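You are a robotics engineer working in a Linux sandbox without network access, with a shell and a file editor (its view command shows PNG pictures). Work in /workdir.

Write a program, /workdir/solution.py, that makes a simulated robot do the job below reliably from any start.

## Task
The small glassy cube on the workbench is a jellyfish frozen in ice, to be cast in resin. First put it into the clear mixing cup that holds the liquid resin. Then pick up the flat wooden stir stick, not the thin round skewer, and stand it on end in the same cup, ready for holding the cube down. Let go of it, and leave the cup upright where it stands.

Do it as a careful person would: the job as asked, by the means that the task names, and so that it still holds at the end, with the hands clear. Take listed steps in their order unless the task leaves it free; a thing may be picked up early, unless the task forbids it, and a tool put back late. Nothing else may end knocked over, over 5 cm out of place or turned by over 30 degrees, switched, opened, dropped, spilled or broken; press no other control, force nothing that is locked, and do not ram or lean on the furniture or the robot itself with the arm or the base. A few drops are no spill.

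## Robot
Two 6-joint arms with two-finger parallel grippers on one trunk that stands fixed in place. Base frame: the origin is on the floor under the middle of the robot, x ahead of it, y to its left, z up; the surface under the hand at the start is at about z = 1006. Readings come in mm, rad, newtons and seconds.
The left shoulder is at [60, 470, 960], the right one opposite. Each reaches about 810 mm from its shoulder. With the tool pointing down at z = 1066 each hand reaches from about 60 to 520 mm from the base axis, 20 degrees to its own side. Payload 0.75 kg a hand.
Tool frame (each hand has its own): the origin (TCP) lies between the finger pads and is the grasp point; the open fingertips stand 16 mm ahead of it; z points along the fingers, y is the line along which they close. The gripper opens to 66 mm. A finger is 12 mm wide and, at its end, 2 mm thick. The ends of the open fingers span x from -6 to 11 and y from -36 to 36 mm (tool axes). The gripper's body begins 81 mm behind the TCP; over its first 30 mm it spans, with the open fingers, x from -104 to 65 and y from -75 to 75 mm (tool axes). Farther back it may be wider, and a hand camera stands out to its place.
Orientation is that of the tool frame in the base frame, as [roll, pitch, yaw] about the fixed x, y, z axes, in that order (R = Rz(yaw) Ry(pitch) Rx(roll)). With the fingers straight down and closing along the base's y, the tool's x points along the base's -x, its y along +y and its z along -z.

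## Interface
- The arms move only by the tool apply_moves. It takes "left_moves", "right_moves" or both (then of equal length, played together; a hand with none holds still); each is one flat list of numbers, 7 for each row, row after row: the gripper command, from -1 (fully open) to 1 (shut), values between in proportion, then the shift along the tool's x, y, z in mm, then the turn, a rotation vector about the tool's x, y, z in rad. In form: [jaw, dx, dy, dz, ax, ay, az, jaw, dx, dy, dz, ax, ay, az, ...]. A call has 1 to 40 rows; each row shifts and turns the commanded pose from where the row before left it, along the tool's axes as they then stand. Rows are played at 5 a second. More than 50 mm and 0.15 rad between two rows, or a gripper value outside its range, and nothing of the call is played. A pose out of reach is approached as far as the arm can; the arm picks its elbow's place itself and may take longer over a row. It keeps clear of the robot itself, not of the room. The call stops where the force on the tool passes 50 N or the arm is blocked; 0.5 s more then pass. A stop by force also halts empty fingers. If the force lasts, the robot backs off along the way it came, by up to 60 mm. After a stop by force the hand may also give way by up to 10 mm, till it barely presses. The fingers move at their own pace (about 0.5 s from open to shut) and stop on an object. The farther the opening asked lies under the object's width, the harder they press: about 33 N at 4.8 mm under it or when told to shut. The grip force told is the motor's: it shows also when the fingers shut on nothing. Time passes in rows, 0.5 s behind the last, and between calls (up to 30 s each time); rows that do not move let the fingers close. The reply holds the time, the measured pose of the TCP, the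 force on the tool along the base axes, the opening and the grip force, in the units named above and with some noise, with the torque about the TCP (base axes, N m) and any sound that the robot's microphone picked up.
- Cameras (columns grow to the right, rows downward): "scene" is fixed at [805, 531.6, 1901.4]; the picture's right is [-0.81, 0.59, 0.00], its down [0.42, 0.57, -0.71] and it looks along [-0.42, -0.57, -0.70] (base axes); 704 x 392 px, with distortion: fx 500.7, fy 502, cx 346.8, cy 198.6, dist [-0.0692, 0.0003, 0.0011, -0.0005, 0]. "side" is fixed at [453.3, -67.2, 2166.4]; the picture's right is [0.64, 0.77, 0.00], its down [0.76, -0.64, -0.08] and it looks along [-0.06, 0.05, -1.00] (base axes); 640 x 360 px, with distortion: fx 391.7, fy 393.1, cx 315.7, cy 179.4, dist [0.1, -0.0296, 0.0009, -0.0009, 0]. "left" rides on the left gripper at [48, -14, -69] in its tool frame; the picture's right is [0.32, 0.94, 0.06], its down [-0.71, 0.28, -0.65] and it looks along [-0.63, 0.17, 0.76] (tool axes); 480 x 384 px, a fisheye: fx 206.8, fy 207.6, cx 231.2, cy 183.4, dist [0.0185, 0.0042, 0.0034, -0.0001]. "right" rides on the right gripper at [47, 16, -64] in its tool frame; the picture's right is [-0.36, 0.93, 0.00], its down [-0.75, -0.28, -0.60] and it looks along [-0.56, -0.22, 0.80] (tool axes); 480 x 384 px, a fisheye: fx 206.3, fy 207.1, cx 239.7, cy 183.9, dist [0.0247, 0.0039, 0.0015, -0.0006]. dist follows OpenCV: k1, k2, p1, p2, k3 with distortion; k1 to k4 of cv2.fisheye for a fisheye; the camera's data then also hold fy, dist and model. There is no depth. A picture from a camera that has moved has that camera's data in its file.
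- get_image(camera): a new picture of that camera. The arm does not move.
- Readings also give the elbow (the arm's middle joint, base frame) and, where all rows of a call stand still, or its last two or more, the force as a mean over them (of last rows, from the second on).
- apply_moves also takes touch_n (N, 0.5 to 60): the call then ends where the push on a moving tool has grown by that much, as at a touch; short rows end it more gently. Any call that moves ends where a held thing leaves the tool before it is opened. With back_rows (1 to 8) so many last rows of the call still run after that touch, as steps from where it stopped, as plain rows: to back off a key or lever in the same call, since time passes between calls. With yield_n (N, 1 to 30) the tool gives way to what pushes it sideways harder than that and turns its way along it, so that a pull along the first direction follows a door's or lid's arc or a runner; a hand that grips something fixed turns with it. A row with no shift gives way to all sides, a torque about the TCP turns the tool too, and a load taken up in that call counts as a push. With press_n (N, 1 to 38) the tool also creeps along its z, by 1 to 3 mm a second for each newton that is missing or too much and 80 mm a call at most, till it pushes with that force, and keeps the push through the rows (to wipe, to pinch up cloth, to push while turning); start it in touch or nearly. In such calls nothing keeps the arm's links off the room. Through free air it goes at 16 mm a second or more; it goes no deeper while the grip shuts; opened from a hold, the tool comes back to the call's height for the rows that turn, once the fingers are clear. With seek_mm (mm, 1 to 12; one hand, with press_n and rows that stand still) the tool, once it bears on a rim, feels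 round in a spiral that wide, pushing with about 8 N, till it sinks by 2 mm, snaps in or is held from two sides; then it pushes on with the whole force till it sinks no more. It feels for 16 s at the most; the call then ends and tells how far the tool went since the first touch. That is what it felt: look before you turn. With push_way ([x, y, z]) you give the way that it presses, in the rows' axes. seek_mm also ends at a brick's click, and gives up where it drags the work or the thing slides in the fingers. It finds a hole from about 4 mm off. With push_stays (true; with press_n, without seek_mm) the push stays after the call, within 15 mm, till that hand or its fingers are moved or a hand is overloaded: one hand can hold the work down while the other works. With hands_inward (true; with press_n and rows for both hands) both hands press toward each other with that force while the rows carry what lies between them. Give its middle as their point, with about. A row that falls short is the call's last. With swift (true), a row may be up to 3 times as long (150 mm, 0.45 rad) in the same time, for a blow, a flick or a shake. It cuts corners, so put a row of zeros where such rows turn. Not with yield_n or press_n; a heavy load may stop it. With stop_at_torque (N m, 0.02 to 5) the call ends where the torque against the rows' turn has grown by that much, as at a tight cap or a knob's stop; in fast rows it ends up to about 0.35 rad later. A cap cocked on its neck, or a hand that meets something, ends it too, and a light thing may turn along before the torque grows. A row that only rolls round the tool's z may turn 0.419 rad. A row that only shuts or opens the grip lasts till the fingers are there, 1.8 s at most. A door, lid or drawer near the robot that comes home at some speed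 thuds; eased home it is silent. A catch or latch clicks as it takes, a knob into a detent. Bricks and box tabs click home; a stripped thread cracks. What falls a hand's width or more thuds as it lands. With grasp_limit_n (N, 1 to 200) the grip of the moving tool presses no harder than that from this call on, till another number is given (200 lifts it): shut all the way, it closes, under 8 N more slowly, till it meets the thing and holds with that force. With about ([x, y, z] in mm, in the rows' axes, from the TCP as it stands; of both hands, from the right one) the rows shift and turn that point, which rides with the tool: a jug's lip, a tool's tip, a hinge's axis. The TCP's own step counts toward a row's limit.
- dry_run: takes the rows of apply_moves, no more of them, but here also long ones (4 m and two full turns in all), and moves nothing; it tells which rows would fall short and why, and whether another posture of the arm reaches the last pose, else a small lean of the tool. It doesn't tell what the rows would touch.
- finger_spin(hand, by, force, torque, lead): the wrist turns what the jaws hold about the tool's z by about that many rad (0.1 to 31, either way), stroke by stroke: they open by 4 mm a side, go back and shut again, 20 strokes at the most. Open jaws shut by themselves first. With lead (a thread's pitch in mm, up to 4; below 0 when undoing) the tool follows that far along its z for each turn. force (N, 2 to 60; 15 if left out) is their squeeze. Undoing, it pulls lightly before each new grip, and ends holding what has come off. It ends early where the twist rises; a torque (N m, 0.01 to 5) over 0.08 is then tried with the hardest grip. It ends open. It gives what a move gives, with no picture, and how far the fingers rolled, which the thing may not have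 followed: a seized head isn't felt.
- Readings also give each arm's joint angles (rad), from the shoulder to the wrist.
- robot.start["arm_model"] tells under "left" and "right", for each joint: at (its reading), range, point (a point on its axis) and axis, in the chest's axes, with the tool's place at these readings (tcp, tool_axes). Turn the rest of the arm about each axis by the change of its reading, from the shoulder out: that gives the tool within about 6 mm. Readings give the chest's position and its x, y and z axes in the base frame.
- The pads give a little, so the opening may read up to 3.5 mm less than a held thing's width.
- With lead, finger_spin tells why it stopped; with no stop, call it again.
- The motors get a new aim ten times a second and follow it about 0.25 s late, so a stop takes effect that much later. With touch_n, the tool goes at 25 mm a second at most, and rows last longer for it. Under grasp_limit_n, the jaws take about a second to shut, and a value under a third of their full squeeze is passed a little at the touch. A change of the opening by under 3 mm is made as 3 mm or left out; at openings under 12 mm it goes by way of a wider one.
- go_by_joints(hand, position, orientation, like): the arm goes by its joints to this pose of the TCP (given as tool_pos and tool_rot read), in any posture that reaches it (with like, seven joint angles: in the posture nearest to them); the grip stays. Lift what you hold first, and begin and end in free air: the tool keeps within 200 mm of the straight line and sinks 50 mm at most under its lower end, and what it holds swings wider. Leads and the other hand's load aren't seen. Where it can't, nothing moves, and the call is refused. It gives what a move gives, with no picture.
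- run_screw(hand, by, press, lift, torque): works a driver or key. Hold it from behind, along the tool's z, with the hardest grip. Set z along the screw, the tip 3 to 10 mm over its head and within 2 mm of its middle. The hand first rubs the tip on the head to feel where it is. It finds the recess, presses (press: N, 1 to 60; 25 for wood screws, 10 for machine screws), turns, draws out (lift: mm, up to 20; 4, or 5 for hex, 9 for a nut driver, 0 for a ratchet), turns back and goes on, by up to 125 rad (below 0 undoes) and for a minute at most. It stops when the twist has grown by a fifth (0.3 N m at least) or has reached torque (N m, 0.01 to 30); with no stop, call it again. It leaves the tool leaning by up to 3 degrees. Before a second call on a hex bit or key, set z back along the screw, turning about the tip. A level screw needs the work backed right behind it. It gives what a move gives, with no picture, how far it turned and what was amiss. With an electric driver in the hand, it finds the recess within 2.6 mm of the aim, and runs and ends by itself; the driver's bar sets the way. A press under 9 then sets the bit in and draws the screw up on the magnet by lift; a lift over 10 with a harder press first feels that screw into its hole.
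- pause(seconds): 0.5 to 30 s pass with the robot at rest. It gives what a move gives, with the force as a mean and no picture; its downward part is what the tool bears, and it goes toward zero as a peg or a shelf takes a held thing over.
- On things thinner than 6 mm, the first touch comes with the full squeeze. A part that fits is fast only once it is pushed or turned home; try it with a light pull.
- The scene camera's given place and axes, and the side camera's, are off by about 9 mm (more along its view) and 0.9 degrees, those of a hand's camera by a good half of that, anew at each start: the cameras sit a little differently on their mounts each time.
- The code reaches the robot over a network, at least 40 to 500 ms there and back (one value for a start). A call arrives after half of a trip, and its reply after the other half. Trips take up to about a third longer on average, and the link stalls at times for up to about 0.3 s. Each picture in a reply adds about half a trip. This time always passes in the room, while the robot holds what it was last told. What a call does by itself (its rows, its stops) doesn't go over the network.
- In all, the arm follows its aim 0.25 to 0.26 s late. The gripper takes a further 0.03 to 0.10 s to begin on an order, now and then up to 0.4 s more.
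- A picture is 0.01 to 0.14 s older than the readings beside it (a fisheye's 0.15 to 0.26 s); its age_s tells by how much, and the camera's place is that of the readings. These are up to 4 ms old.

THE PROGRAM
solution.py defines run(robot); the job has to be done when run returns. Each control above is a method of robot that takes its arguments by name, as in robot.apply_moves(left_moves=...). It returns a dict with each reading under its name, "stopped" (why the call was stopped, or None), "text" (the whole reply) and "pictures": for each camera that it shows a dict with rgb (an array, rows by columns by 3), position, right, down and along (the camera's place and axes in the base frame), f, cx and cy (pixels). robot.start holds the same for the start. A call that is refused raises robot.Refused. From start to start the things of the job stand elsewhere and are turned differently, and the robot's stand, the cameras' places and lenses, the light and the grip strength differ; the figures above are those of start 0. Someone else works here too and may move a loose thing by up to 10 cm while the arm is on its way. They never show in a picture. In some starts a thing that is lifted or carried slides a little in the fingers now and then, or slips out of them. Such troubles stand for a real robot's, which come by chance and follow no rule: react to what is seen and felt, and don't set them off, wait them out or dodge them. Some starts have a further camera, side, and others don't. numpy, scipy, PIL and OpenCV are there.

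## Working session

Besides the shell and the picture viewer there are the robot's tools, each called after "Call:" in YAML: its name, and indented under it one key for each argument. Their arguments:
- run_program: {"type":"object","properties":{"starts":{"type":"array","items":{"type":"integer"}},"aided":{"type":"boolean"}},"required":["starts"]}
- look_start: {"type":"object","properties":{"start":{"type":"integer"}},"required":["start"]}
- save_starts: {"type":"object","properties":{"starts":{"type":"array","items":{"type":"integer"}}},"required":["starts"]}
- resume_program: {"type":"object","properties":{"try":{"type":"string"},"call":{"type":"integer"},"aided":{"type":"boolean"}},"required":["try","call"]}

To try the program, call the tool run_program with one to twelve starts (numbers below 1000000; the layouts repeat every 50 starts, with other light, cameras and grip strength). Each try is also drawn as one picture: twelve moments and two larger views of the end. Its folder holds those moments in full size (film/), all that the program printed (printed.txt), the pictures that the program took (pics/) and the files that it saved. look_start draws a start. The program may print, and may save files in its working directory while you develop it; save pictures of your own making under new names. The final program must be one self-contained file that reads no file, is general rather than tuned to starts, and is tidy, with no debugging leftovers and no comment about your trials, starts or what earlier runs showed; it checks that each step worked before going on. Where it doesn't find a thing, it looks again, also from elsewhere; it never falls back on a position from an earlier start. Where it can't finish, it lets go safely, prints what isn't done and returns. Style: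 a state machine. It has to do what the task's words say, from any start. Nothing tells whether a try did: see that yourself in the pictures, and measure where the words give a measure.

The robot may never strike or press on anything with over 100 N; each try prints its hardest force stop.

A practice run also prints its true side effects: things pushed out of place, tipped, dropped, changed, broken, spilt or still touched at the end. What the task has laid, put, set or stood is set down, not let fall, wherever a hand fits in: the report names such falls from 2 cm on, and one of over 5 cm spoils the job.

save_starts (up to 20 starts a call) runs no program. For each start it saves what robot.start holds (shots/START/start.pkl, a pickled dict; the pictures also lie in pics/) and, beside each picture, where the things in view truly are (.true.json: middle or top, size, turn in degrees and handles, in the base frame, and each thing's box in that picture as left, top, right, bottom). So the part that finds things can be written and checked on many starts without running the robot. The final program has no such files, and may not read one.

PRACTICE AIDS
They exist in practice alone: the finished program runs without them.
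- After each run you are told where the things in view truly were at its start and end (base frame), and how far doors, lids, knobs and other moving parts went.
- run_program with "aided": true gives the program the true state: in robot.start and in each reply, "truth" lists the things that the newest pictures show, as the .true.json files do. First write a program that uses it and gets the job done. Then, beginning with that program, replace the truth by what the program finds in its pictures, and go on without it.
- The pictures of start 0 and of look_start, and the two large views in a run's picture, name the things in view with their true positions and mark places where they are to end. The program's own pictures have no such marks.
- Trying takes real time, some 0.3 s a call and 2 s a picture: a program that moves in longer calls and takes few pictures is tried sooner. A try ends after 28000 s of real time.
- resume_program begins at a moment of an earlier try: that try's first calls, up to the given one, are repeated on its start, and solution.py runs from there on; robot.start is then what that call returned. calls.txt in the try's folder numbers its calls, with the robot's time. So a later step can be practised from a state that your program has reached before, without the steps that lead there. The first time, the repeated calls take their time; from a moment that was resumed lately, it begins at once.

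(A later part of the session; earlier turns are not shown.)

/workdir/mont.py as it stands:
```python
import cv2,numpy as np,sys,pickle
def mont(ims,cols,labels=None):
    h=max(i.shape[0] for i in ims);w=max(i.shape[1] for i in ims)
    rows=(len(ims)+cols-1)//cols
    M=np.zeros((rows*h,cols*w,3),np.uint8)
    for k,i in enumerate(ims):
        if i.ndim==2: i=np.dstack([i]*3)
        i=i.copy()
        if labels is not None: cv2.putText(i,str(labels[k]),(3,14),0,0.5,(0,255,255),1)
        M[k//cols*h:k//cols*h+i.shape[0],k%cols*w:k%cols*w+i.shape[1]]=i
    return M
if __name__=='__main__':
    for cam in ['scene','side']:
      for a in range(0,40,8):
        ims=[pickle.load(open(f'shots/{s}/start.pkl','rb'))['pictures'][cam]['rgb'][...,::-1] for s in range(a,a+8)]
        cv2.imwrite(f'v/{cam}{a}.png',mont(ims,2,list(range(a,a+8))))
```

Call:
run_program:
  starts: [58,63]
  aided: true

```text
start 58: the program ran to its end; ended at 169 s after 149 calls; force stops 0; side effects: none; picture: runs/009_start58/film.png
truly, at the start (base frame, mm): jellyfish ice cube middle [370.0, 171.0, 881.0], turned 117.0 degrees; mixing cup middle [582.0, 24.0, 926.0], turned -124.0 degrees; stir stick middle [481.0, -211.0, 863.0], turned -97.0 degrees; stick tin middle [425.0, -191.0, 918.0], turned -55.0 degrees; kitchen scale tare button middle [529.0, 470.0, 881.0], slid to -0.0 (shut 0.0, open 2.0); kitchen scale middle [616.0, 529.0, 870.0], turned -88.0 degrees
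truly, at the end (base frame, mm): jellyfish ice cube middle [594.0, 31.0, 937.0], turned 120.0 degrees; mixing cup middle [582.0, 24.0, 926.0], turned -124.0 degrees; stir stick middle [557.0, 4.0, 964.0], turned 177.0 degrees; stick tin middle [425.0, -191.0, 918.0], turned -55.0 degrees; sanding block middle [496.0, -423.0, 873.0], turned -97.0 degrees; kitchen scale tare button middle [529.0, 470.0, 881.0], slid to -0.0 (shut 0.0, open 2.0)
truly, parts that move: kitchen scale tare button slides from 0 (shut) to 2 (open) mm: -0 at the start, -0 to -0 on the way, -0 at the end; curing box drawer slides from 0 (shut) to 129 (open) mm: 0 at the start, 0 to 0 on the way, 0 at the end

start 63: the program ran to its end; ended at 188 s after 150 calls; force stops 0; side effects: none; picture: runs/009_start63/film.png
truly, at the start (base frame, mm): jellyfish ice cube middle [388.0, 229.0, 898.0], turned -148.0 degrees; mixing cup middle [623.0, 85.0, 945.0], turned -43.0 degrees; stir stick middle [500.0, -130.0, 880.0], turned -93.0 degrees; sanding block middle [537.0, -430.0, 891.0], turned -97.0 degrees; stick tin middle [440.0, -146.0, 936.0], turned -62.0 degrees; blue dye bottle cap middle [645.0, 328.0, 970.0], turned -105.0 degrees; sanding block middle [615.0, -303.0, 891.0], turned -123.0 degrees
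truly, at the end (base frame, mm): jellyfish ice cube middle [628.0, 83.0, 952.0], turned 25.0 degrees; mixing cup middle [624.0, 86.0, 945.0], turned -43.0 degrees; stir stick middle [491.0, 3.0, 882.0], turned -148.0 degrees; stick tin middle [440.0, -146.0, 936.0], turned -62.0 degrees; sanding block middle [537.0, -430.0, 891.0], turned -97.0 degrees; blue dye bottle cap middle [645.0, 328.0, 970.0], turned -105.0 degrees
truly, parts that move: kitchen scale tare button slides from 0 (shut) to 2 (open) mm: -0 at the start, -0 to -0 on the way, -0 at the end
```

```bash
cd /workdir; for d in runs/009*; do echo $d; cat $d/out.txt; done
```

```text
runs/009_start58
cube left tilt 25.0
  at [ 0.8 -0.9 -0.6] [1.7, -2.0, 6.9]
   cube [ 8.   2.4 15.9] 46.8
   cube [ 9.   2.6 15.3] 46.8
   cube [ 8.5  4.8 18.5] 46.8
   cube [ 9.4  5.1 17.8] 46.8
   cube [ 9.3  5.7 18.2] 46.8
   in 16 126.0 [-2.  2. 87.] 16
stick right tilt 30.0
  at [ 2.4  0.2 -2.2] [0.6, -6.1, 22.5]
   stick pitch 26.9 yaw -4.5 len 79.0 21.6
   stick pitch 25.0 yaw -1.9 len 82.0 21.6
   stick pitch 30.7 yaw -5.7 len 79.0 21.6
   stick pitch 30.5 yaw -3.7 len 77.0 21.6
   stick pitch 30.8 yaw -4.1 len 76.0 21.6
   in 98 126.0 [ 7. -7.  9.] 6
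   in 98 80.0 [ 7. -7.  9.] 6
   in 98 5.0 [ 7. -4. 10.] 7
END stick lean 23.0 foot 7.0 cube [12.  7. 11.] cup moved [0. 0.]
runs/009_start63
cube left tilt 21.0
  at [ 0.8 -0.   1. ] [3.0, -1.7, 6.7]
   cube [ 7.5 -1.1 17. ] 47.2
   cube [ 6.9  1.7 17.3] 47.2
   cube [ 5.1 -9.1 15. ] 47.2
   cube [ 5.2 -9.2 15.4] 47.2
   cube [ 5.5 -8.9 15. ] 47.2
   in 21 103.0 [-1.  3. 65.] 21
stick right tilt 30.0
  at [ 1.4 -0.3  4.6] [-0.2, -5.4, 25.4]
   stick pitch 32.8 yaw 0.5 len 80.0 21.8
   stick pitch 32.3 yaw -1.1 len 82.0 21.8
   stick pitch 38.0 yaw -2.1 len 82.0 21.8
   stick pitch 46.5 yaw -1.6 len 84.0 21.8
   stick pitch 39.9 yaw -2.9 len 87.0 21.8
   in 103 135.0 [ 3. -4.  7.] 177
   in 99 70.0 [ 3. -4.  7.] 177
   in 92 -1.0 [ 4. -3.  8.] 173
END stick lean 89.0 foot 0.0 cube [ 4. -3.  7.] cup moved [1. 1.]
```

```bash
cd /workdir; cat > vlog.py <<'E'
import sys,pickle,cv2
from mont import mont
def load(d):
    L=pickle.load(open(d+'/log.pkl','rb'))
    for l in L:
        if 'jpg' in l['pic']: l['pic']['rgb']=cv2.imdecode(l['pic']['jpg'],1)
    return L
if __name__=='__main__':
    L=load(sys.argv[1])
    cams=sys.argv[2].split(',')
    I=[(i,l) for i,l in enumerate(L) if l['cam'] in cams or cams==['all']]
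    if len(sys.argv)>3: I=I[slice(*[int(x) if x else None for x in sys.argv[3].split(':')])]
    f=float(sys.argv[4]) if len(sys.argv)>4 else .75
    cv2.imwrite('v/log.png',mont([cv2.resize(l['pic']['rgb'][...,::-1],None,fx=f*480/l['pic']['rgb'].shape[1],fy=f*480/l['pic']['rgb'].shape[1],interpolation=cv2.INTER_AREA) for i,l in I],int(3.01/f),[f"{i} {l['tag']}" for i,l in I]))
E
python3 vlog.py runs/009_start63 all -18:-6; python3 - <<'E'
from vlog import *
for i,l in list(enumerate(load('/workdir/runs/009_start63')))[-18:-6]:
    t=[t for t in l['truth'] if t['name']=='stir stick'];print(i,l['tag'],t and [t[0][k] for k in('centre','yaw','tilt','foot_top_z')],l['read']['right_tool_pos'],l['read']['right_joint angles'][4:])
E
```

```text
38 cupview [[472.0, -34.0, 1149.0], -177.0, 95, [1044.0, 1254.0]] [452.4, -50.5, 1233.8] [-0.258, 0.888, -2.889]
39 cupview [[472.0, -34.0, 1149.0], -177.0, 95, [1044.0, 1254.0]] [452.4, -50.5, 1233.8] [-0.258, 0.888, -2.889]
40 entry [[592.0, 46.0, 1135.0], -140.0, 113, [1037.0, 1232.0]] [557.8, 5.9, 1211.2] [0.178, 0.757, 2.927]
41 entry [[559.0, 39.0, 1126.0], -154.0, 105, [1024.0, 1228.0]] [528.6, 11.8, 1210.7] [-0.246, 0.799, -2.922]
42 entry [[559.0, 39.0, 1126.0], -154.0, 105, [1024.0, 1228.0]] [528.6, 11.8, 1210.7] [-0.246, 0.799, -2.922]
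43 in [[559.0, 34.0, 1116.0], -155.0, 103, [1014.0, 1219.0]] [530.5, 8.5, 1202.7] [-0.225, 0.827, -2.93]
44 in [[571.0, 47.0, 1053.0], -163.0, 99, [949.0, 1157.0]] [547.2, 25.9, 1141.4] [-0.222, 0.777, -2.927]
45 in [[571.0, 47.0, 1053.0], -163.0, 99, [949.0, 1157.0]] [547.2, 25.9, 1141.4] [-0.222, 0.777, -2.927]
46 in [[584.0, 55.0, 983.0], 163.0, 92, [878.0, 1088.0]] [568.1, 40.3, 1074.2] [-0.218, 0.761, -2.918]
47 open [[491.0, 3.0, 882.0], -148.0, 179, [879.0, 886.0]] [568.1, 40.6, 1073.2] [-0.218, 0.757, -2.916]
48 out [[491.0, 3.0, 882.0], -148.0, 179, [879.0, 886.0]] [544.2, 22.1, 1099.6] [-0.227, 0.778, -2.911]
49 out [[491.0, 3.0, 882.0], -148.0, 179, [879.0, 886.0]] [485.4, -22.6, 1096.5] [-0.326, 0.648, -2.805]
```

View /workdir/v/log.png

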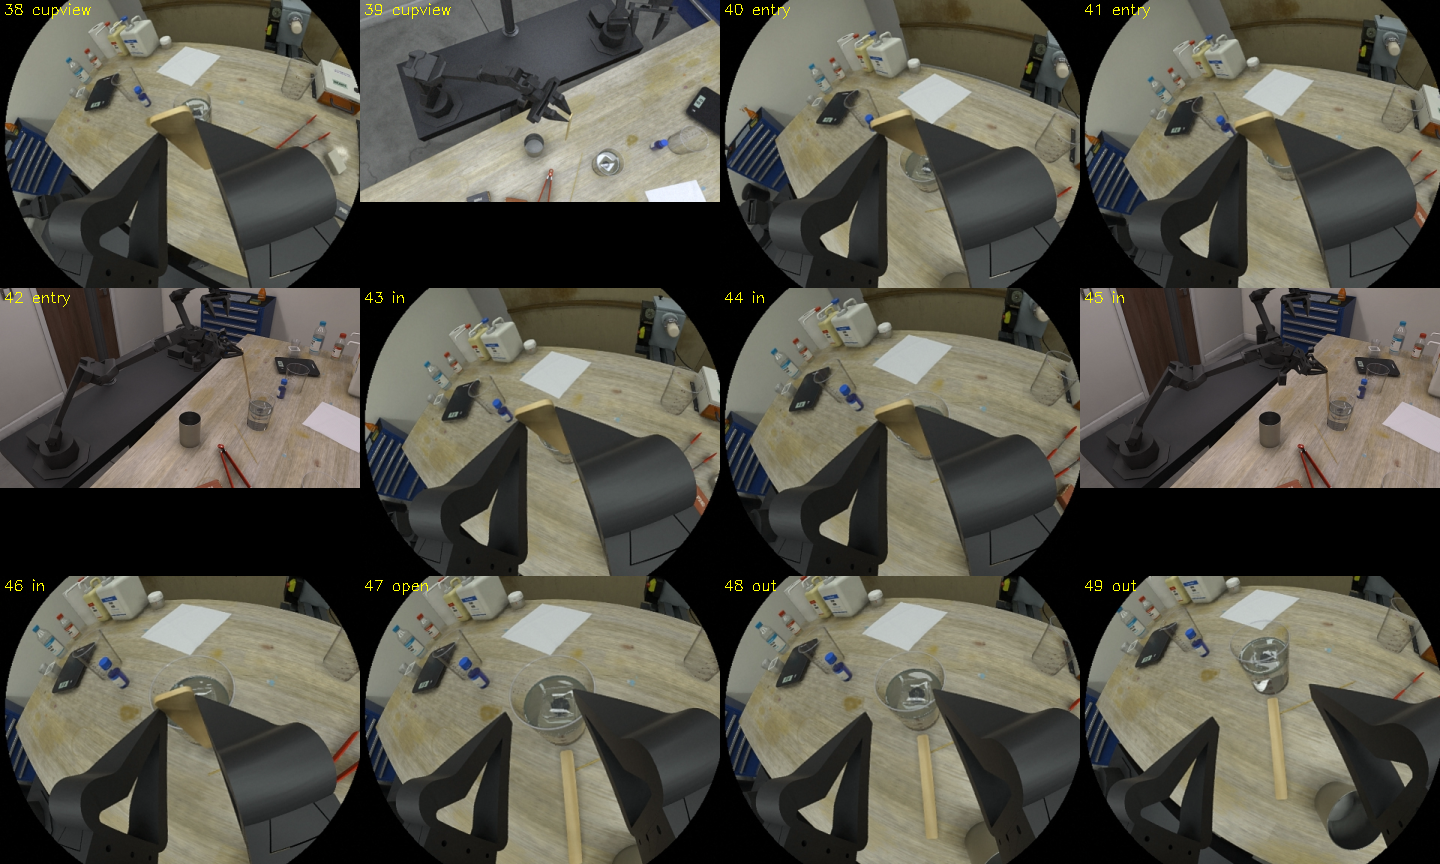

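```bash
cd /workdir && ls && wc -l src/*.py && cat src/a_base.py src/b_arm.py
```

```text
geo.py
lay.py
mont.py
pics
plantest.py
runs
shots
solution.py
src
start0
summ.py
v
vlog.py
   88 src/a_base.py
  134 src/b_arm.py
  286 src/d_plan.py
   64 src/kin0.py
  112 src/t_collect.py
   27 src/t_truth.py
  711 total
"""Put the ice cube into the cup of resin, then stand the stir stick in the same cup.

A small segmentation network outlines the things in each picture. A Kalman filter fits
their shapes, the bench's height and the errors of the cameras and hands to these
outlines. A state machine (class Job) plans, moves and checks each step with that estimate.
Lengths are in mm, angles in rad, and poses are 4 x 4 matrices in the base frame.
"""
import base64
import itertools
import zlib
from collections import namedtuple

import cv2
import numpy as np
from scipy import ndimage
from scipy.spatial.transform import Rotation

UP = np.array([0.0, 0.0, 1.0])
FULL_OPENING = 66.0
FINGERTIP = np.array([2.0, 0.0, 16.0])       # middle of the fingers' ends, tool frame
FINGERTIP_EDGE = np.array([7.0, 0.0, 16.0])  # their edge on the side of the hand camera


class StepFailed(Exception):
    """A step did not work out; the state machine looks again and starts it anew."""


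# ---------------------------------------------------------------- geometry

def unit(v):
    return v / np.maximum(np.linalg.norm(v, axis=-1, keepdims=True), 1e-9)


def heading_of(v):
    return np.arctan2(v[1], v[0])


def level(heading):
    """The horizontal unit vector with this heading."""
    return np.array([np.cos(heading), np.sin(heading), 0.0])


def turn(rotvec):
    return cv2.Rodrigues(np.array(rotvec, float))[0]


def turn_between(a, b):
    """The rotation vector that takes pose a to pose b, in a's axes."""
    return Rotation.from_matrix(a[:3, :3].T @ b[:3, :3]).as_rotvec()


def frame(position, axes=np.eye(3)):
    pose = np.eye(4)
    pose[:3, :3], pose[:3, 3] = axes, position
    return pose


def shifted(pose, shift):
    return frame(pose[:3, 3] + shift, pose[:3, :3])


def transform(pose, points):
    return points @ pose[:3, :3].T + pose[:3, 3]


def tool_axes(heading, tilt):
    """Fingers down, then swung out by tilt toward the heading; the camera is underneath."""
    return turn(heading * UP) @ turn([0, np.pi - tilt, 0])


def eased(count):
    """Fractions of a move: about count even steps, with a gentle start and end."""
    steps = np.r_[0.3, 0.65, np.ones(max(count - 2, 0)), 0.7, 0.35] if count > 1 else np.ones(1)
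    return np.cumsum(steps) / steps.sum()


def box_points(low, high, spacing):
    """Points on the surface of a box."""
    axes = [np.linspace(a, b, int(np.ceil((b - a) / spacing)) + 1) for a, b in zip(low, high)]
    grid = np.stack(np.meshgrid(*axes), -1).reshape(-1, 3)
    return grid[((grid == low) | (grid == high)).any(1)]


def distance_to_segment(points, a, b):
    along = np.clip((points - a) @ (b - a) / ((b - a) @ (b - a)), 0, 1)
    return np.linalg.norm(points - a - along[:, None] * (b - a), axis=1)


# ---------------------------------------------------------------- arms

class Arm:
    """One arm: its kinematics, its shape and its moves.

    Poses given to it are true poses. `error` (a shift, then a rotation vector, in base
    axes) tells how the true hand lies against the pose that the motors read.
    """

    HOUSING = np.vstack([box_points((-27, -75, -103), (30, 75, -75), 20),
                         box_points((-104, -21, -140), (-55, 21, -97), 22),
                         box_points((-35, -35, -230), (35, 35, -125), 35)])

    def __init__(self, robot, name):
        self.robot, self.name = robot, name
        start = robot.start
        model = start["arm_model"][name]
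        shoulder, elbow, wrist = (np.array(model["point"][i]) for i in (1, 3, 5))
        upper = elbow - shoulder
        self.shoulder = shoulder + start["chest position"]
        self.side = np.sign(self.shoulder[1])
        self.links = np.linalg.norm([upper, wrist - elbow, model["tcp"] - wrist], axis=1)
        outward = np.cross(model["axis"][1], UP)
        self.crank = np.arctan2(upper @ outward, upper[2]) - model["at"][1]
        self.low, self.high = np.array(model["range"])[[0, 1, 3, 4, 5, 6]].T
        self.low[4] = 0.1   # the wrist stays bent one way, clear of its singularity
        self.error = np.zeros(6)
        self.jaw = -1.0
        self.take(start)
        self.aim = self.reading
        self.camera = transform(np.linalg.inv(self.reading), start["pictures"][name]["position"])

    def take(self, reply):
        axes = Rotation.from_euler("xyz", reply[self.name + "_tool_rot"]).as_matrix()
        self.reading = frame(reply[self.name + "_tool_pos"], axes)
        self.opening = reply[self.name + "_gripper_width"]

    @property
    def pose(self):
        return frame(self.reading[:3, 3] + self.error[:3], turn(self.error[3:]) @ self.reading[:3, :3])

    def as_read(self, pose):
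        return frame(pose[:3, 3] - self.error[:3], turn(-self.error[3:]) @ pose[:3, :3])

    def elbow(self, joints):
        pitch = joints[1] + self.crank
        return self.shoulder + self.links[0] * (np.sin(pitch) * level(joints[0]) + np.cos(pitch) * UP)

    def forward(self, joints):
        forearm = turn(joints[0] * UP) @ turn([0, joints[1] + joints[2], 0])
        axes = forearm @ turn(joints[3] * UP) @ turn([0, joints[4], 0]) @ turn(joints[5] * UP)
        return frame(self.elbow(joints) + self.links[1] * forearm[:, 2] + self.links[2] * axes[:, 2], axes)

    def inverse(self, reading):
        """The joints that give this reading, and how much reach is left there."""
        upper, fore, hand = self.links
        wrist = reading[:3, 3] - hand * reading[:3, 2] - self.shoulder
        spare = upper + fore - np.linalg.norm(wrist)
        span = upper + fore - np.clip(spare, 2.0, 500.0)
        pitch = np.arctan2(np.hypot(*wrist[:2]), wrist[2])
        first = pitch - np.arccos((upper ** 2 + span ** 2 - fore ** 2) / (2 * upper * span))
        second = pitch + np.arccos((fore ** 2 + span ** 2 - upper ** 2) / (2 * fore * span))
        m = (turn(heading_of(wrist) * UP) @ turn([0, second, 0])).T @ reading[:3, :3]
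        return np.array([heading_of(wrist), first - self.crank, second - first + self.crank,
                         np.arctan2(m[1, 2], m[0, 2]), np.arccos(np.clip(m[2, 2], -1, 1)),
                         np.arctan2(m[2, 1], -m[2, 0])]), spare

    def joints_for(self, pose, margin=1.0):
        """The joints for a true pose, or None if it is too near the end of the arm's range."""
        joints, spare = self.inverse(self.as_read(pose))
        room = min((joints - self.low).min(), (self.high - joints).min())
        return joints if spare > 3 + 9 * margin and room > 0.02 + 0.07 * margin else None

    def hand_points(self, opening):
        """Points on the hand's surface in the tool frame."""
        back = np.r_[0:64:8, 73, 91]
        edges = np.interp(back, [0, 68], [-3, -24]), np.interp(back, [0, 62], [7, 31])
        outside = opening / 2 + np.interp(back, [0, 62], [2, 25])
        fingers = [np.c_[x, sign * outside, FINGERTIP[2] - back]
                   for x in (*edges, np.mean(edges, 0)) for sign in (-1, 1)]
        camera = self.camera + 12 * unit(box_points(-np.ones(3), np.ones(3), 1))
        return np.vstack([*fingers, self.HOUSING, camera])

    def play(self, aims):
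        """Send the commanded pose through these poses, a row for each."""
        for first in range(0, len(aims), 40):
            rows = []
            for aim in aims[first:first + 40]:
                shift = self.aim[:3, :3].T @ (aim - self.aim)[:3, 3]
                rows += [self.jaw, *shift, *turn_between(self.aim, aim)]
                self.aim = aim
            reply = self.robot.apply_moves(**{self.name + "_moves": [float(v) for v in rows]})
            self.take(reply)
            if reply["stopped"] or np.linalg.norm((self.aim - self.reading)[:3, 3]) > 60:
                self.aim = self.reading
                raise StepFailed(f"the {self.name} arm stopped: {reply['stopped'] or 'it fell short'}")

    def straight(self, goal, step):
        """Move the commanded pose to goal along a line, as far as the joints allow."""
        shift, rotvec = (goal - self.aim)[:3, 3], turn_between(self.aim, goal)
        count = int(max(np.linalg.norm(shift) / step, np.linalg.norm(rotvec) / 0.08)) + 1
        aims = []
        for part in eased(count):
            joints, _ = self.inverse(frame(self.aim[:3, 3] + part * shift,
                                           self.aim[:3, :3] @ turn(part * rotvec)))
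            aims.append(self.forward(np.clip(joints, self.low + 0.01, self.high - 0.01)))
        self.play(aims)

    def line(self, pose, step=25.0):
        self.straight(self.as_read(pose), step)

    def nudge(self, shift, step=8.0):
        self.straight(shifted(self.aim, shift), step)

    def close_in(self, pose, step=10.0):
        """Move by what still separates the hand from pose, whatever the joints' lag."""
        goal = self.as_read(pose)
        lag = (self.aim - self.reading)[:3, 3]
        lag *= min(1.0, 35.0 / max(np.linalg.norm(lag), 1.0))
        twist = np.clip(turn_between(self.reading, self.aim), -0.05, 0.05)
        self.straight(frame(goal[:3, 3] + lag, goal[:3, :3] @ turn(twist)), step)

    def settle(self, pose, across=1.3, height=3.0):
        for _ in range(5):
            miss = (pose - self.pose)[:3, 3]
            if np.hypot(*miss[:2]) < across and abs(miss[2]) < height:
                break
            self.close_in(pose)

    def grip(self, opening):
        self.jaw = float(np.clip(1 - 2 * opening / FULL_OPENING, -1, 1))
        self.play([self.aim])
```

```bash
cd /workdir && cat src/d_plan.py
```

```text
# ---------------------------------------------------------------- planning

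Grasp = namedtuple("Grasp", "cost pose opening")
Delivery = namedtuple("Delivery", "cost poses")

FLOATING_HEIGHT = 0.63   # of the floating cube's middle, as a share of the cup's height
CUP_WALL = 2.0
CUP_FLOOR = 3.0
CUBE_RELEASE = 7.0       # how much the fingers open inside the cup


class Planner:
    """Chooses grasps, ways into the cup and ways between them for the estimated scene."""

    def __init__(self, scene, arms):
        self.scene, self.arms = scene, arms
        self.random = np.random.default_rng(0)

    def ceiling(self):
        """A height above the things that stand in the working area."""
        return self.scene.bench + 1.08 * self.scene.size("cup")[2]

    def thing_points(self, name, pose):
        half = self.scene.size(name) / 2 - (2.0 if name == "cube" else 0.0)   # its edges are round
        return transform(pose, box_points(-half, half, 22))

    def gap_to_vessel(self, name, points, hollow=False):
        width, _, height = self.scene.size(name)
        offset = points - self.scene.pose(name)[:3, 3]
        radius, z = np.hypot(offset[:, 0], offset[:, 1]), offset[:, 2] + height / 2
        foot, rim = np.array([TAPER[name] * width / 2, 0]), np.array([width / 2, height])
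        wall = distance_to_segment(np.c_[radius, z], foot, rim)
        inside = radius < np.interp(z, [0, height], [foot[0], rim[0]])
        return np.where(inside, wall - CUP_WALL if hollow else z - height, wall).min()

    def gap(self, points, target=None, into_cup=False):
        """The least distance from the points to anything on the bench but the target."""
        gaps = [self.gap_to_vessel("cup", points, into_cup), self.scene.clutter.distance(points).min()]
        if self.scene.found("tin"):
            gaps.append(self.gap_to_vessel("tin", points))
        for name in ("cube", "stick"):
            if name != target and self.scene.place[name] == "bench" and self.scene.found(name):
                local = np.abs(transform(np.linalg.inv(self.scene.pose(name)), points))
                beyond = np.maximum(local - self.scene.size(name) / 2, 0)
                gaps.append(np.linalg.norm(beyond, axis=1).min())
        return min(gaps)

    def within_reach(self, arm, pose, pivot=np.zeros(3), margin=0.7):
        """The pose, swung outward about a point of the tool until the arm reaches it."""
        centre = transform(pose, pivot)
        axis = unit(np.cross(pose[:3, 2], (centre - arm.shoulder) * [1, 1, 0]))
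        for angle in np.arange(0, 1.2, 0.05):
            axes = turn(angle * axis) @ pose[:3, :3]
            swung = frame(centre - axes @ pivot, axes)
            if arm.joints_for(swung, margin) is not None:
                return swung
        return None

    def raised(self, arm, pose, points, height):
        """A reachable pose over the given one, with all these points of the tool above height."""
        inward = unit((arm.shoulder - pose[:3, 3]) * [1, 1, 0])
        for back in (0, 40, 80, 130, 200):
            goal = shifted(pose, back * inward)
            for _ in range(4):
                missing = height - transform(goal, points)[:, 2].min()
                goal = self.within_reach(arm, shifted(goal, max(missing, 0) * UP))
                if goal is None or np.linalg.norm(turn_between(pose, goal)) > 0.5 + back / 300:
                    break
                if missing < 1:
                    return goal
        raise StepFailed(f"the {arm.name} hand cannot get above the things")

    def route(self, arm, goal, points):
        """Commanded poses that take the hand and its load to goal, above everything."""
        first, last = arm.inverse(arm.aim)[0], arm.joints_for(goal, 0)
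        if last is None:
            raise StepFailed(f"a pose is out of the {arm.name} arm's reach")
        others = [transform(a.pose, np.array([0, 0, -100.0])) for a in self.arms.values() if a is not arm]

        def room(joints):
            world = transform(arm.forward(joints), points)
            return np.array([world[:, 2].min() - self.ceiling(),
                             world[:, 0].min() - arm.shoulder[0],
                             distance_to_segment(world, arm.shoulder, arm.elbow(joints)).min() - 60,
                             *(np.linalg.norm(world - hand, axis=1).min() - 150 for hand in others)])

        ways = [np.array([first, last])]
        for spread in np.linspace(0.1, 1.0, 200):
            detour = spread * self.random.normal([0, -0.4, 0, 0, 0, 0], [0.2, 0.3, 0.4, 0.8, 0.6, 0.8])
            shares = (0.5,) if len(ways) % 2 else (0.15, 0.85)
            vias = [np.clip(first + share * (last - first) + detour,
                            arm.low + [0, 0, 0.5, 0.15, 0.25, 0.15], arm.high - 0.15) for share in shares]
            ways.append(np.array([first, *vias, last]))
        at_first, at_last = room(first), room(last)
        for way in sorted(ways, key=lambda w: np.linalg.norm(np.diff(w, axis=0), axis=1).sum()):
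            marks = np.r_[0, np.cumsum(np.linalg.norm(np.diff(way, axis=0), axis=1))]
            along = np.linspace(0, marks[-1], 41)
            path = np.transpose([np.interp(along, marks, column) for column in way.T])
            if all((room(joints) > np.minimum(np.minimum(at_first + 20 * gone, 40),
                                              at_last + 20 * (marks[-1] - gone)) - 4).all()
                   for joints, gone in zip(path, along)):
                return self.paced(arm, path)
        raise StepFailed(f"no free way for the {arm.name} arm")

    @staticmethod
    def paced(arm, path):
        """Poses along a path of joints, a row apart."""
        poses = [arm.forward(joints) for joints in path]
        effort = [max(np.linalg.norm((b - a)[:3, 3]) / 34, np.linalg.norm(turn_between(a, b)) / 0.12,
                      np.abs(change).max() / 0.15, 1e-6)
                  for a, b, change in zip(poses, poses[1:], np.diff(path, axis=0))]
        marks = np.r_[0, np.cumsum(effort)]
        along = marks[-1] * eased(int(marks[-1]) + 1)
        return [arm.forward(joints) for joints in np.transpose([np.interp(along, marks, c) for c in path.T])]

    def lookout(self, arm, target, offset=np.zeros(3)):
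        """A pose high on the arm's own side, clear of the work, from which its camera sees target."""
        for inward in (0, 40, 80):
            position = arm.shoulder + [220 - inward, -arm.side * (120 - inward), 0] + offset
            position[2] = np.clip(self.scene.bench + 330 - arm.shoulder[2], 180, 340) + arm.shoulder[2]
            sight = target - position
            tilt = np.clip(np.arctan2(np.hypot(*sight[:2]), -sight[2]) - 0.1, 0.3, 1.1)
            pose = self.within_reach(arm, frame(position, tool_axes(np.clip(heading_of(sight), -1.7, 1.7), tilt)))
            if pose is not None:
                return pose
        raise StepFailed(f"the {arm.name} hand has no place to look from")

    def view_of_cup(self, arm, entry, points):
        """A pose near the entry from which the camera sees the rim past the fingers and their load."""
        rim = self.scene.pose("cup")[:3, 3] + self.scene.size("cup")[2] / 2 * UP
        ahead = level(heading_of(np.cross(entry[:3, 1], UP) * np.sign(-entry[2, 0] + 1e-3)))
        options = []
        for back, dip, rise in itertools.product(range(0, 330, 15), np.arange(0, 0.75, 0.12), (25, 55)):
            pose = frame(entry[:3, 3] - back * ahead, turn(dip * np.cross(UP, ahead)) @ entry[:3, :3])
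            pose = shifted(pose, (self.ceiling() + rise - transform(pose, points)[:, 2].min()) * UP)
            sight = transform(np.linalg.inv(pose), rim) - arm.camera
            off_axis = abs(np.arctan2(-sight[0], sight[2]) - 0.22)
            if arm.joints_for(pose) is not None:
                options.append((1500 * max(off_axis - 0.15, 0) + back + 300 * dip + rise, pose))
        return min(options, key=lambda option: option[0])[1] if options else entry

    def cube_grasps(self, pose):
        """Across two faces, the fingertips a little above the middle."""
        size = self.scene.size("cube")
        for quarter, tilt in itertools.product(range(4), np.arange(-0.2, 1.0, 0.08)):
            heading = heading_of(pose[:, 0]) + quarter * np.pi / 2
            axes = tool_axes(heading, tilt)
            pinch = pose[:3, 3] + 0.1 * size[2] * UP + 4 * level(heading)
            yield Grasp(12 * abs(tilt - 0.4), frame(pinch - axes @ FINGERTIP, axes), FULL_OPENING)

    def stick_grasps(self, pose):
        """Across the edges near an end, the fingertips on the bench, the hand leaning out over that end."""
        length, width, _ = self.scene.size("stick")
        for end, inset, tilt, cant in itertools.product((0, 1), (14, 19, 24, 29, 34),
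                                                        np.arange(0.2, 0.7, 0.08), (0, -0.03, 0.03)):
            heading = heading_of(pose[:, 0]) + end * np.pi
            axes = turn(cant * level(heading)) @ tool_axes(heading, tilt)
            pinch = pose[:3, 3] - (length / 2 - inset) * level(heading)
            pinch[2] = self.scene.bench
            yield Grasp(25 * abs(tilt - 0.52) + 0.5 * abs(inset - 22) + 800 * abs(cant),
                        frame(pinch - axes @ FINGERTIP_EDGE, axes), width + 16)

    def grasps(self, arm, name, pose, margin=1.0):
        """The grasps that this arm can make of a thing lying at pose, the best first."""
        options = []
        for grasp in self.cube_grasps(pose) if name == "cube" else self.stick_grasps(pose):
            joints = arm.joints_for(grasp.pose, margin)
            if joints is None or arm.joints_for(shifted(grasp.pose, 30 * UP), 0) is None:
                continue
            hand = arm.hand_points(grasp.opening)
            points = transform(grasp.pose, hand)
            gap = min(self.gap(np.vstack([points, points + 30 * UP]), name),
                      points[hand[:, 2] < -30, 2].min() - self.scene.bench - 8)
            if gap > -4:
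                crowding = 2.0 * max(10 - gap, 0) + 6.0 * max(3 - gap, 0)
                options.append(grasp._replace(cost=grasp.cost + crowding + 3 * abs(joints[5]) + abs(joints[3])))
        return sorted(options, key=lambda grasp: grasp.cost)

    def cube_delivery(self, arm, held, margin):
        """Entry and release poses that bring the cube as far down to the resin as the hand fits."""
        cup, height = self.scene.pose("cup")[:3, 3], self.scene.size("cup")[2]
        floating = cup + (FLOATING_HEIGHT - 0.5) * height * UP
        points = np.vstack([arm.hand_points(self.scene.size("cube")[0] + CUBE_RELEASE),
                            self.thing_points("cube", held)])
        upright = held[:3, np.argmax(np.abs(held[2, :3]))]
        level_tilt = np.arctan(upright[0] / upright[2])
        options = sorted((drop + 9 * abs(tilt - level_tilt) + 5 * abs(swing) + 0.2 * abs(ahead), drop, tilt, swing, ahead)
                         for drop in range(12, 49, 3) for tilt in np.arange(0.05, 1.25, 0.07)
                         for swing in (0, -0.4, 0.4) for ahead in (-4, 0, 4, 8, 12))
        for cost, drop, tilt, swing, ahead in options:
            heading = heading_of(cup - arm.shoulder) + swing
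            axes = tool_axes(heading, tilt)
            release = frame(floating + drop * UP + ahead * level(heading) - axes @ held[:3, 3], axes)
            if arm.joints_for(release, margin) is None:
                continue
            world = transform(release, points)
            if self.gap(world, "cube", into_cup=True) < 3 + margin:
                continue
            rise = self.scene.bench + height + 16 - world[:, 2].min()
            entry = self.within_reach(arm, shifted(release, rise * UP), held[:3, 3], margin)
            if entry is not None and np.linalg.norm(turn_between(entry, release)) < 0.45:
                return Delivery(cost, [entry, release])
        return None

    def stick_delivery(self, arm, held, margin):
        """Poses that take the stick's free end down the cup's near wall, as upright as the reach allows."""
        cup = self.scene.pose("cup")[:3, 3]
        width, _, height = self.scene.size("cup")
        down = held[:3, 0] * np.sign(held[:3, 0] @ (held[:3, 3] - FINGERTIP))
        foot = held[:3, 3] + self.scene.size("stick")[0] / 2 * down
        across = unit(np.cross(down, np.cross([0, 1, 0], down)))
        in_tool = np.transpose([np.cross(across, down), across, down])
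        rim = width / 2 - CUP_WALL
        # The foot's depth under the rim, and how far inside the rim the stick passes.
        stations = [(-22, 18), (10, 12), (30, 8), (55, 8), (85, 8), (height - CUP_FLOOR, 7)]
        options = []
        for swing in np.arange(-1.2, 1.21, 0.1):
            heading = heading_of(cup - arm.shoulder) + swing
            poses, leans, postures = [], [], []
            for depth, inset in stations:
                for lean in np.arange(0.1, 0.62, 0.03):
                    axes = tool_axes(heading, lean) @ turn(np.pi * UP) @ in_tool.T
                    ahead = inset - rim + max(depth, 0) * np.tan(lean)
                    pose = frame(cup + ahead * level(heading) + (height / 2 - depth) * UP - axes @ foot, axes)
                    joints = arm.joints_for(pose, margin)
                    if joints is not None and ahead < TAPER["cup"] * rim - 14:
                        poses.append(pose), leans.append(lean), postures.append(joints)
                        break
            if len(poses) < len(stations) or np.abs(np.diff(postures, axis=0)).max() > 0.6:
                continue
            gap = self.gap(transform(poses[-1], arm.hand_points(45)), "stick")
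            bend = min(joints[4] for joints in postures)
            if gap > 4:
                options.append(Delivery(60 * np.mean(leans[1:]) + 3 * abs(swing) + 40 * max(0.5 - bend, 0)
                                        + 1.5 * max(18 - gap, 0), poses))
        return min(options, key=lambda option: option.cost, default=None)

    def delivery(self, arm, name, held, margin=1.0):
        """How this arm gets a thing into the cup; held is the thing's pose in the tool frame."""
        return (self.cube_delivery if name == "cube" else self.stick_delivery)(arm, held, margin)

    def direct_grasp(self, arm, name, pose):
        """The arm's best grasp from which it also gets the thing into the cup, or None."""
        options = []
        for grasp in self.grasps(arm, name, pose)[:3]:
            delivery = self.delivery(arm, name, np.linalg.inv(grasp.pose) @ pose)
            if delivery is not None:
                options.append(grasp._replace(cost=grasp.cost + delivery.cost))
        return min(options, key=lambda grasp: grasp.cost, default=None)

    def choose_grasp(self, name):
        """The arm and the grasp for a thing; failing a direct one, any that lets it be passed on."""
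        pose = self.scene.pose(name)
        options = [(arm, self.direct_grasp(arm, name, pose)) for arm in self.arms.values()]
        options = [option for option in options if option[1] is not None]
        for margin in (1.0, 0.2):
            options = options or [(arm, grasp) for arm in self.arms.values()
                                  for grasp in self.grasps(arm, name, pose, margin)[:1]]
        if not options:
            raise StepFailed(f"no hand can grasp the {name}")
        return min(options, key=lambda option: option[1].cost)

    def relay_pose(self, arm, name, held):
        """A hand pose that lays the thing on a bare spot from which the other arm can deliver it."""
        other = next(a for a in self.arms.values() if a is not arm)
        middle = (arm.shoulder + other.shoulder) / 2
        facing = heading_of(np.cross(np.linalg.inv(held)[:3, 1], UP))   # of the hand, in the thing's frame
        options = []
        for x, y, swing in itertools.product(range(200, 560, 25), range(-250, 251, 25), (0, 0.35, 0.7)):
            spot = np.array([middle[0] + x, middle[1] + y, self.scene.bench + self.scene.size(name)[2] / 2])
            pose = frame(spot, turn((heading_of(spot - arm.shoulder) - arm.side * swing - facing) * UP))
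            hand = pose @ np.linalg.inv(held)
            half = self.scene.size(name) * [0.5, 0.5, 0] + [25, 25, 0]
            if arm.joints_for(hand) is None or not self.scene.clutter.bare(transform(pose, box_points(-half, half, 15))):
                continue
            gap = self.gap(np.vstack([transform(hand, arm.hand_points(FULL_OPENING)),
                                      self.thing_points(name, pose)]), name)
            if gap > 15:
                farthest = max(np.linalg.norm(spot - a.shoulder) for a in self.arms.values())
                options.append((farthest + 3 * max(50 - gap, 0), pose, hand))
        for _, pose, hand in sorted(options, key=lambda option: option[0])[:25]:
            if self.direct_grasp(other, name, pose) is not None:
                return hand
        return None
```

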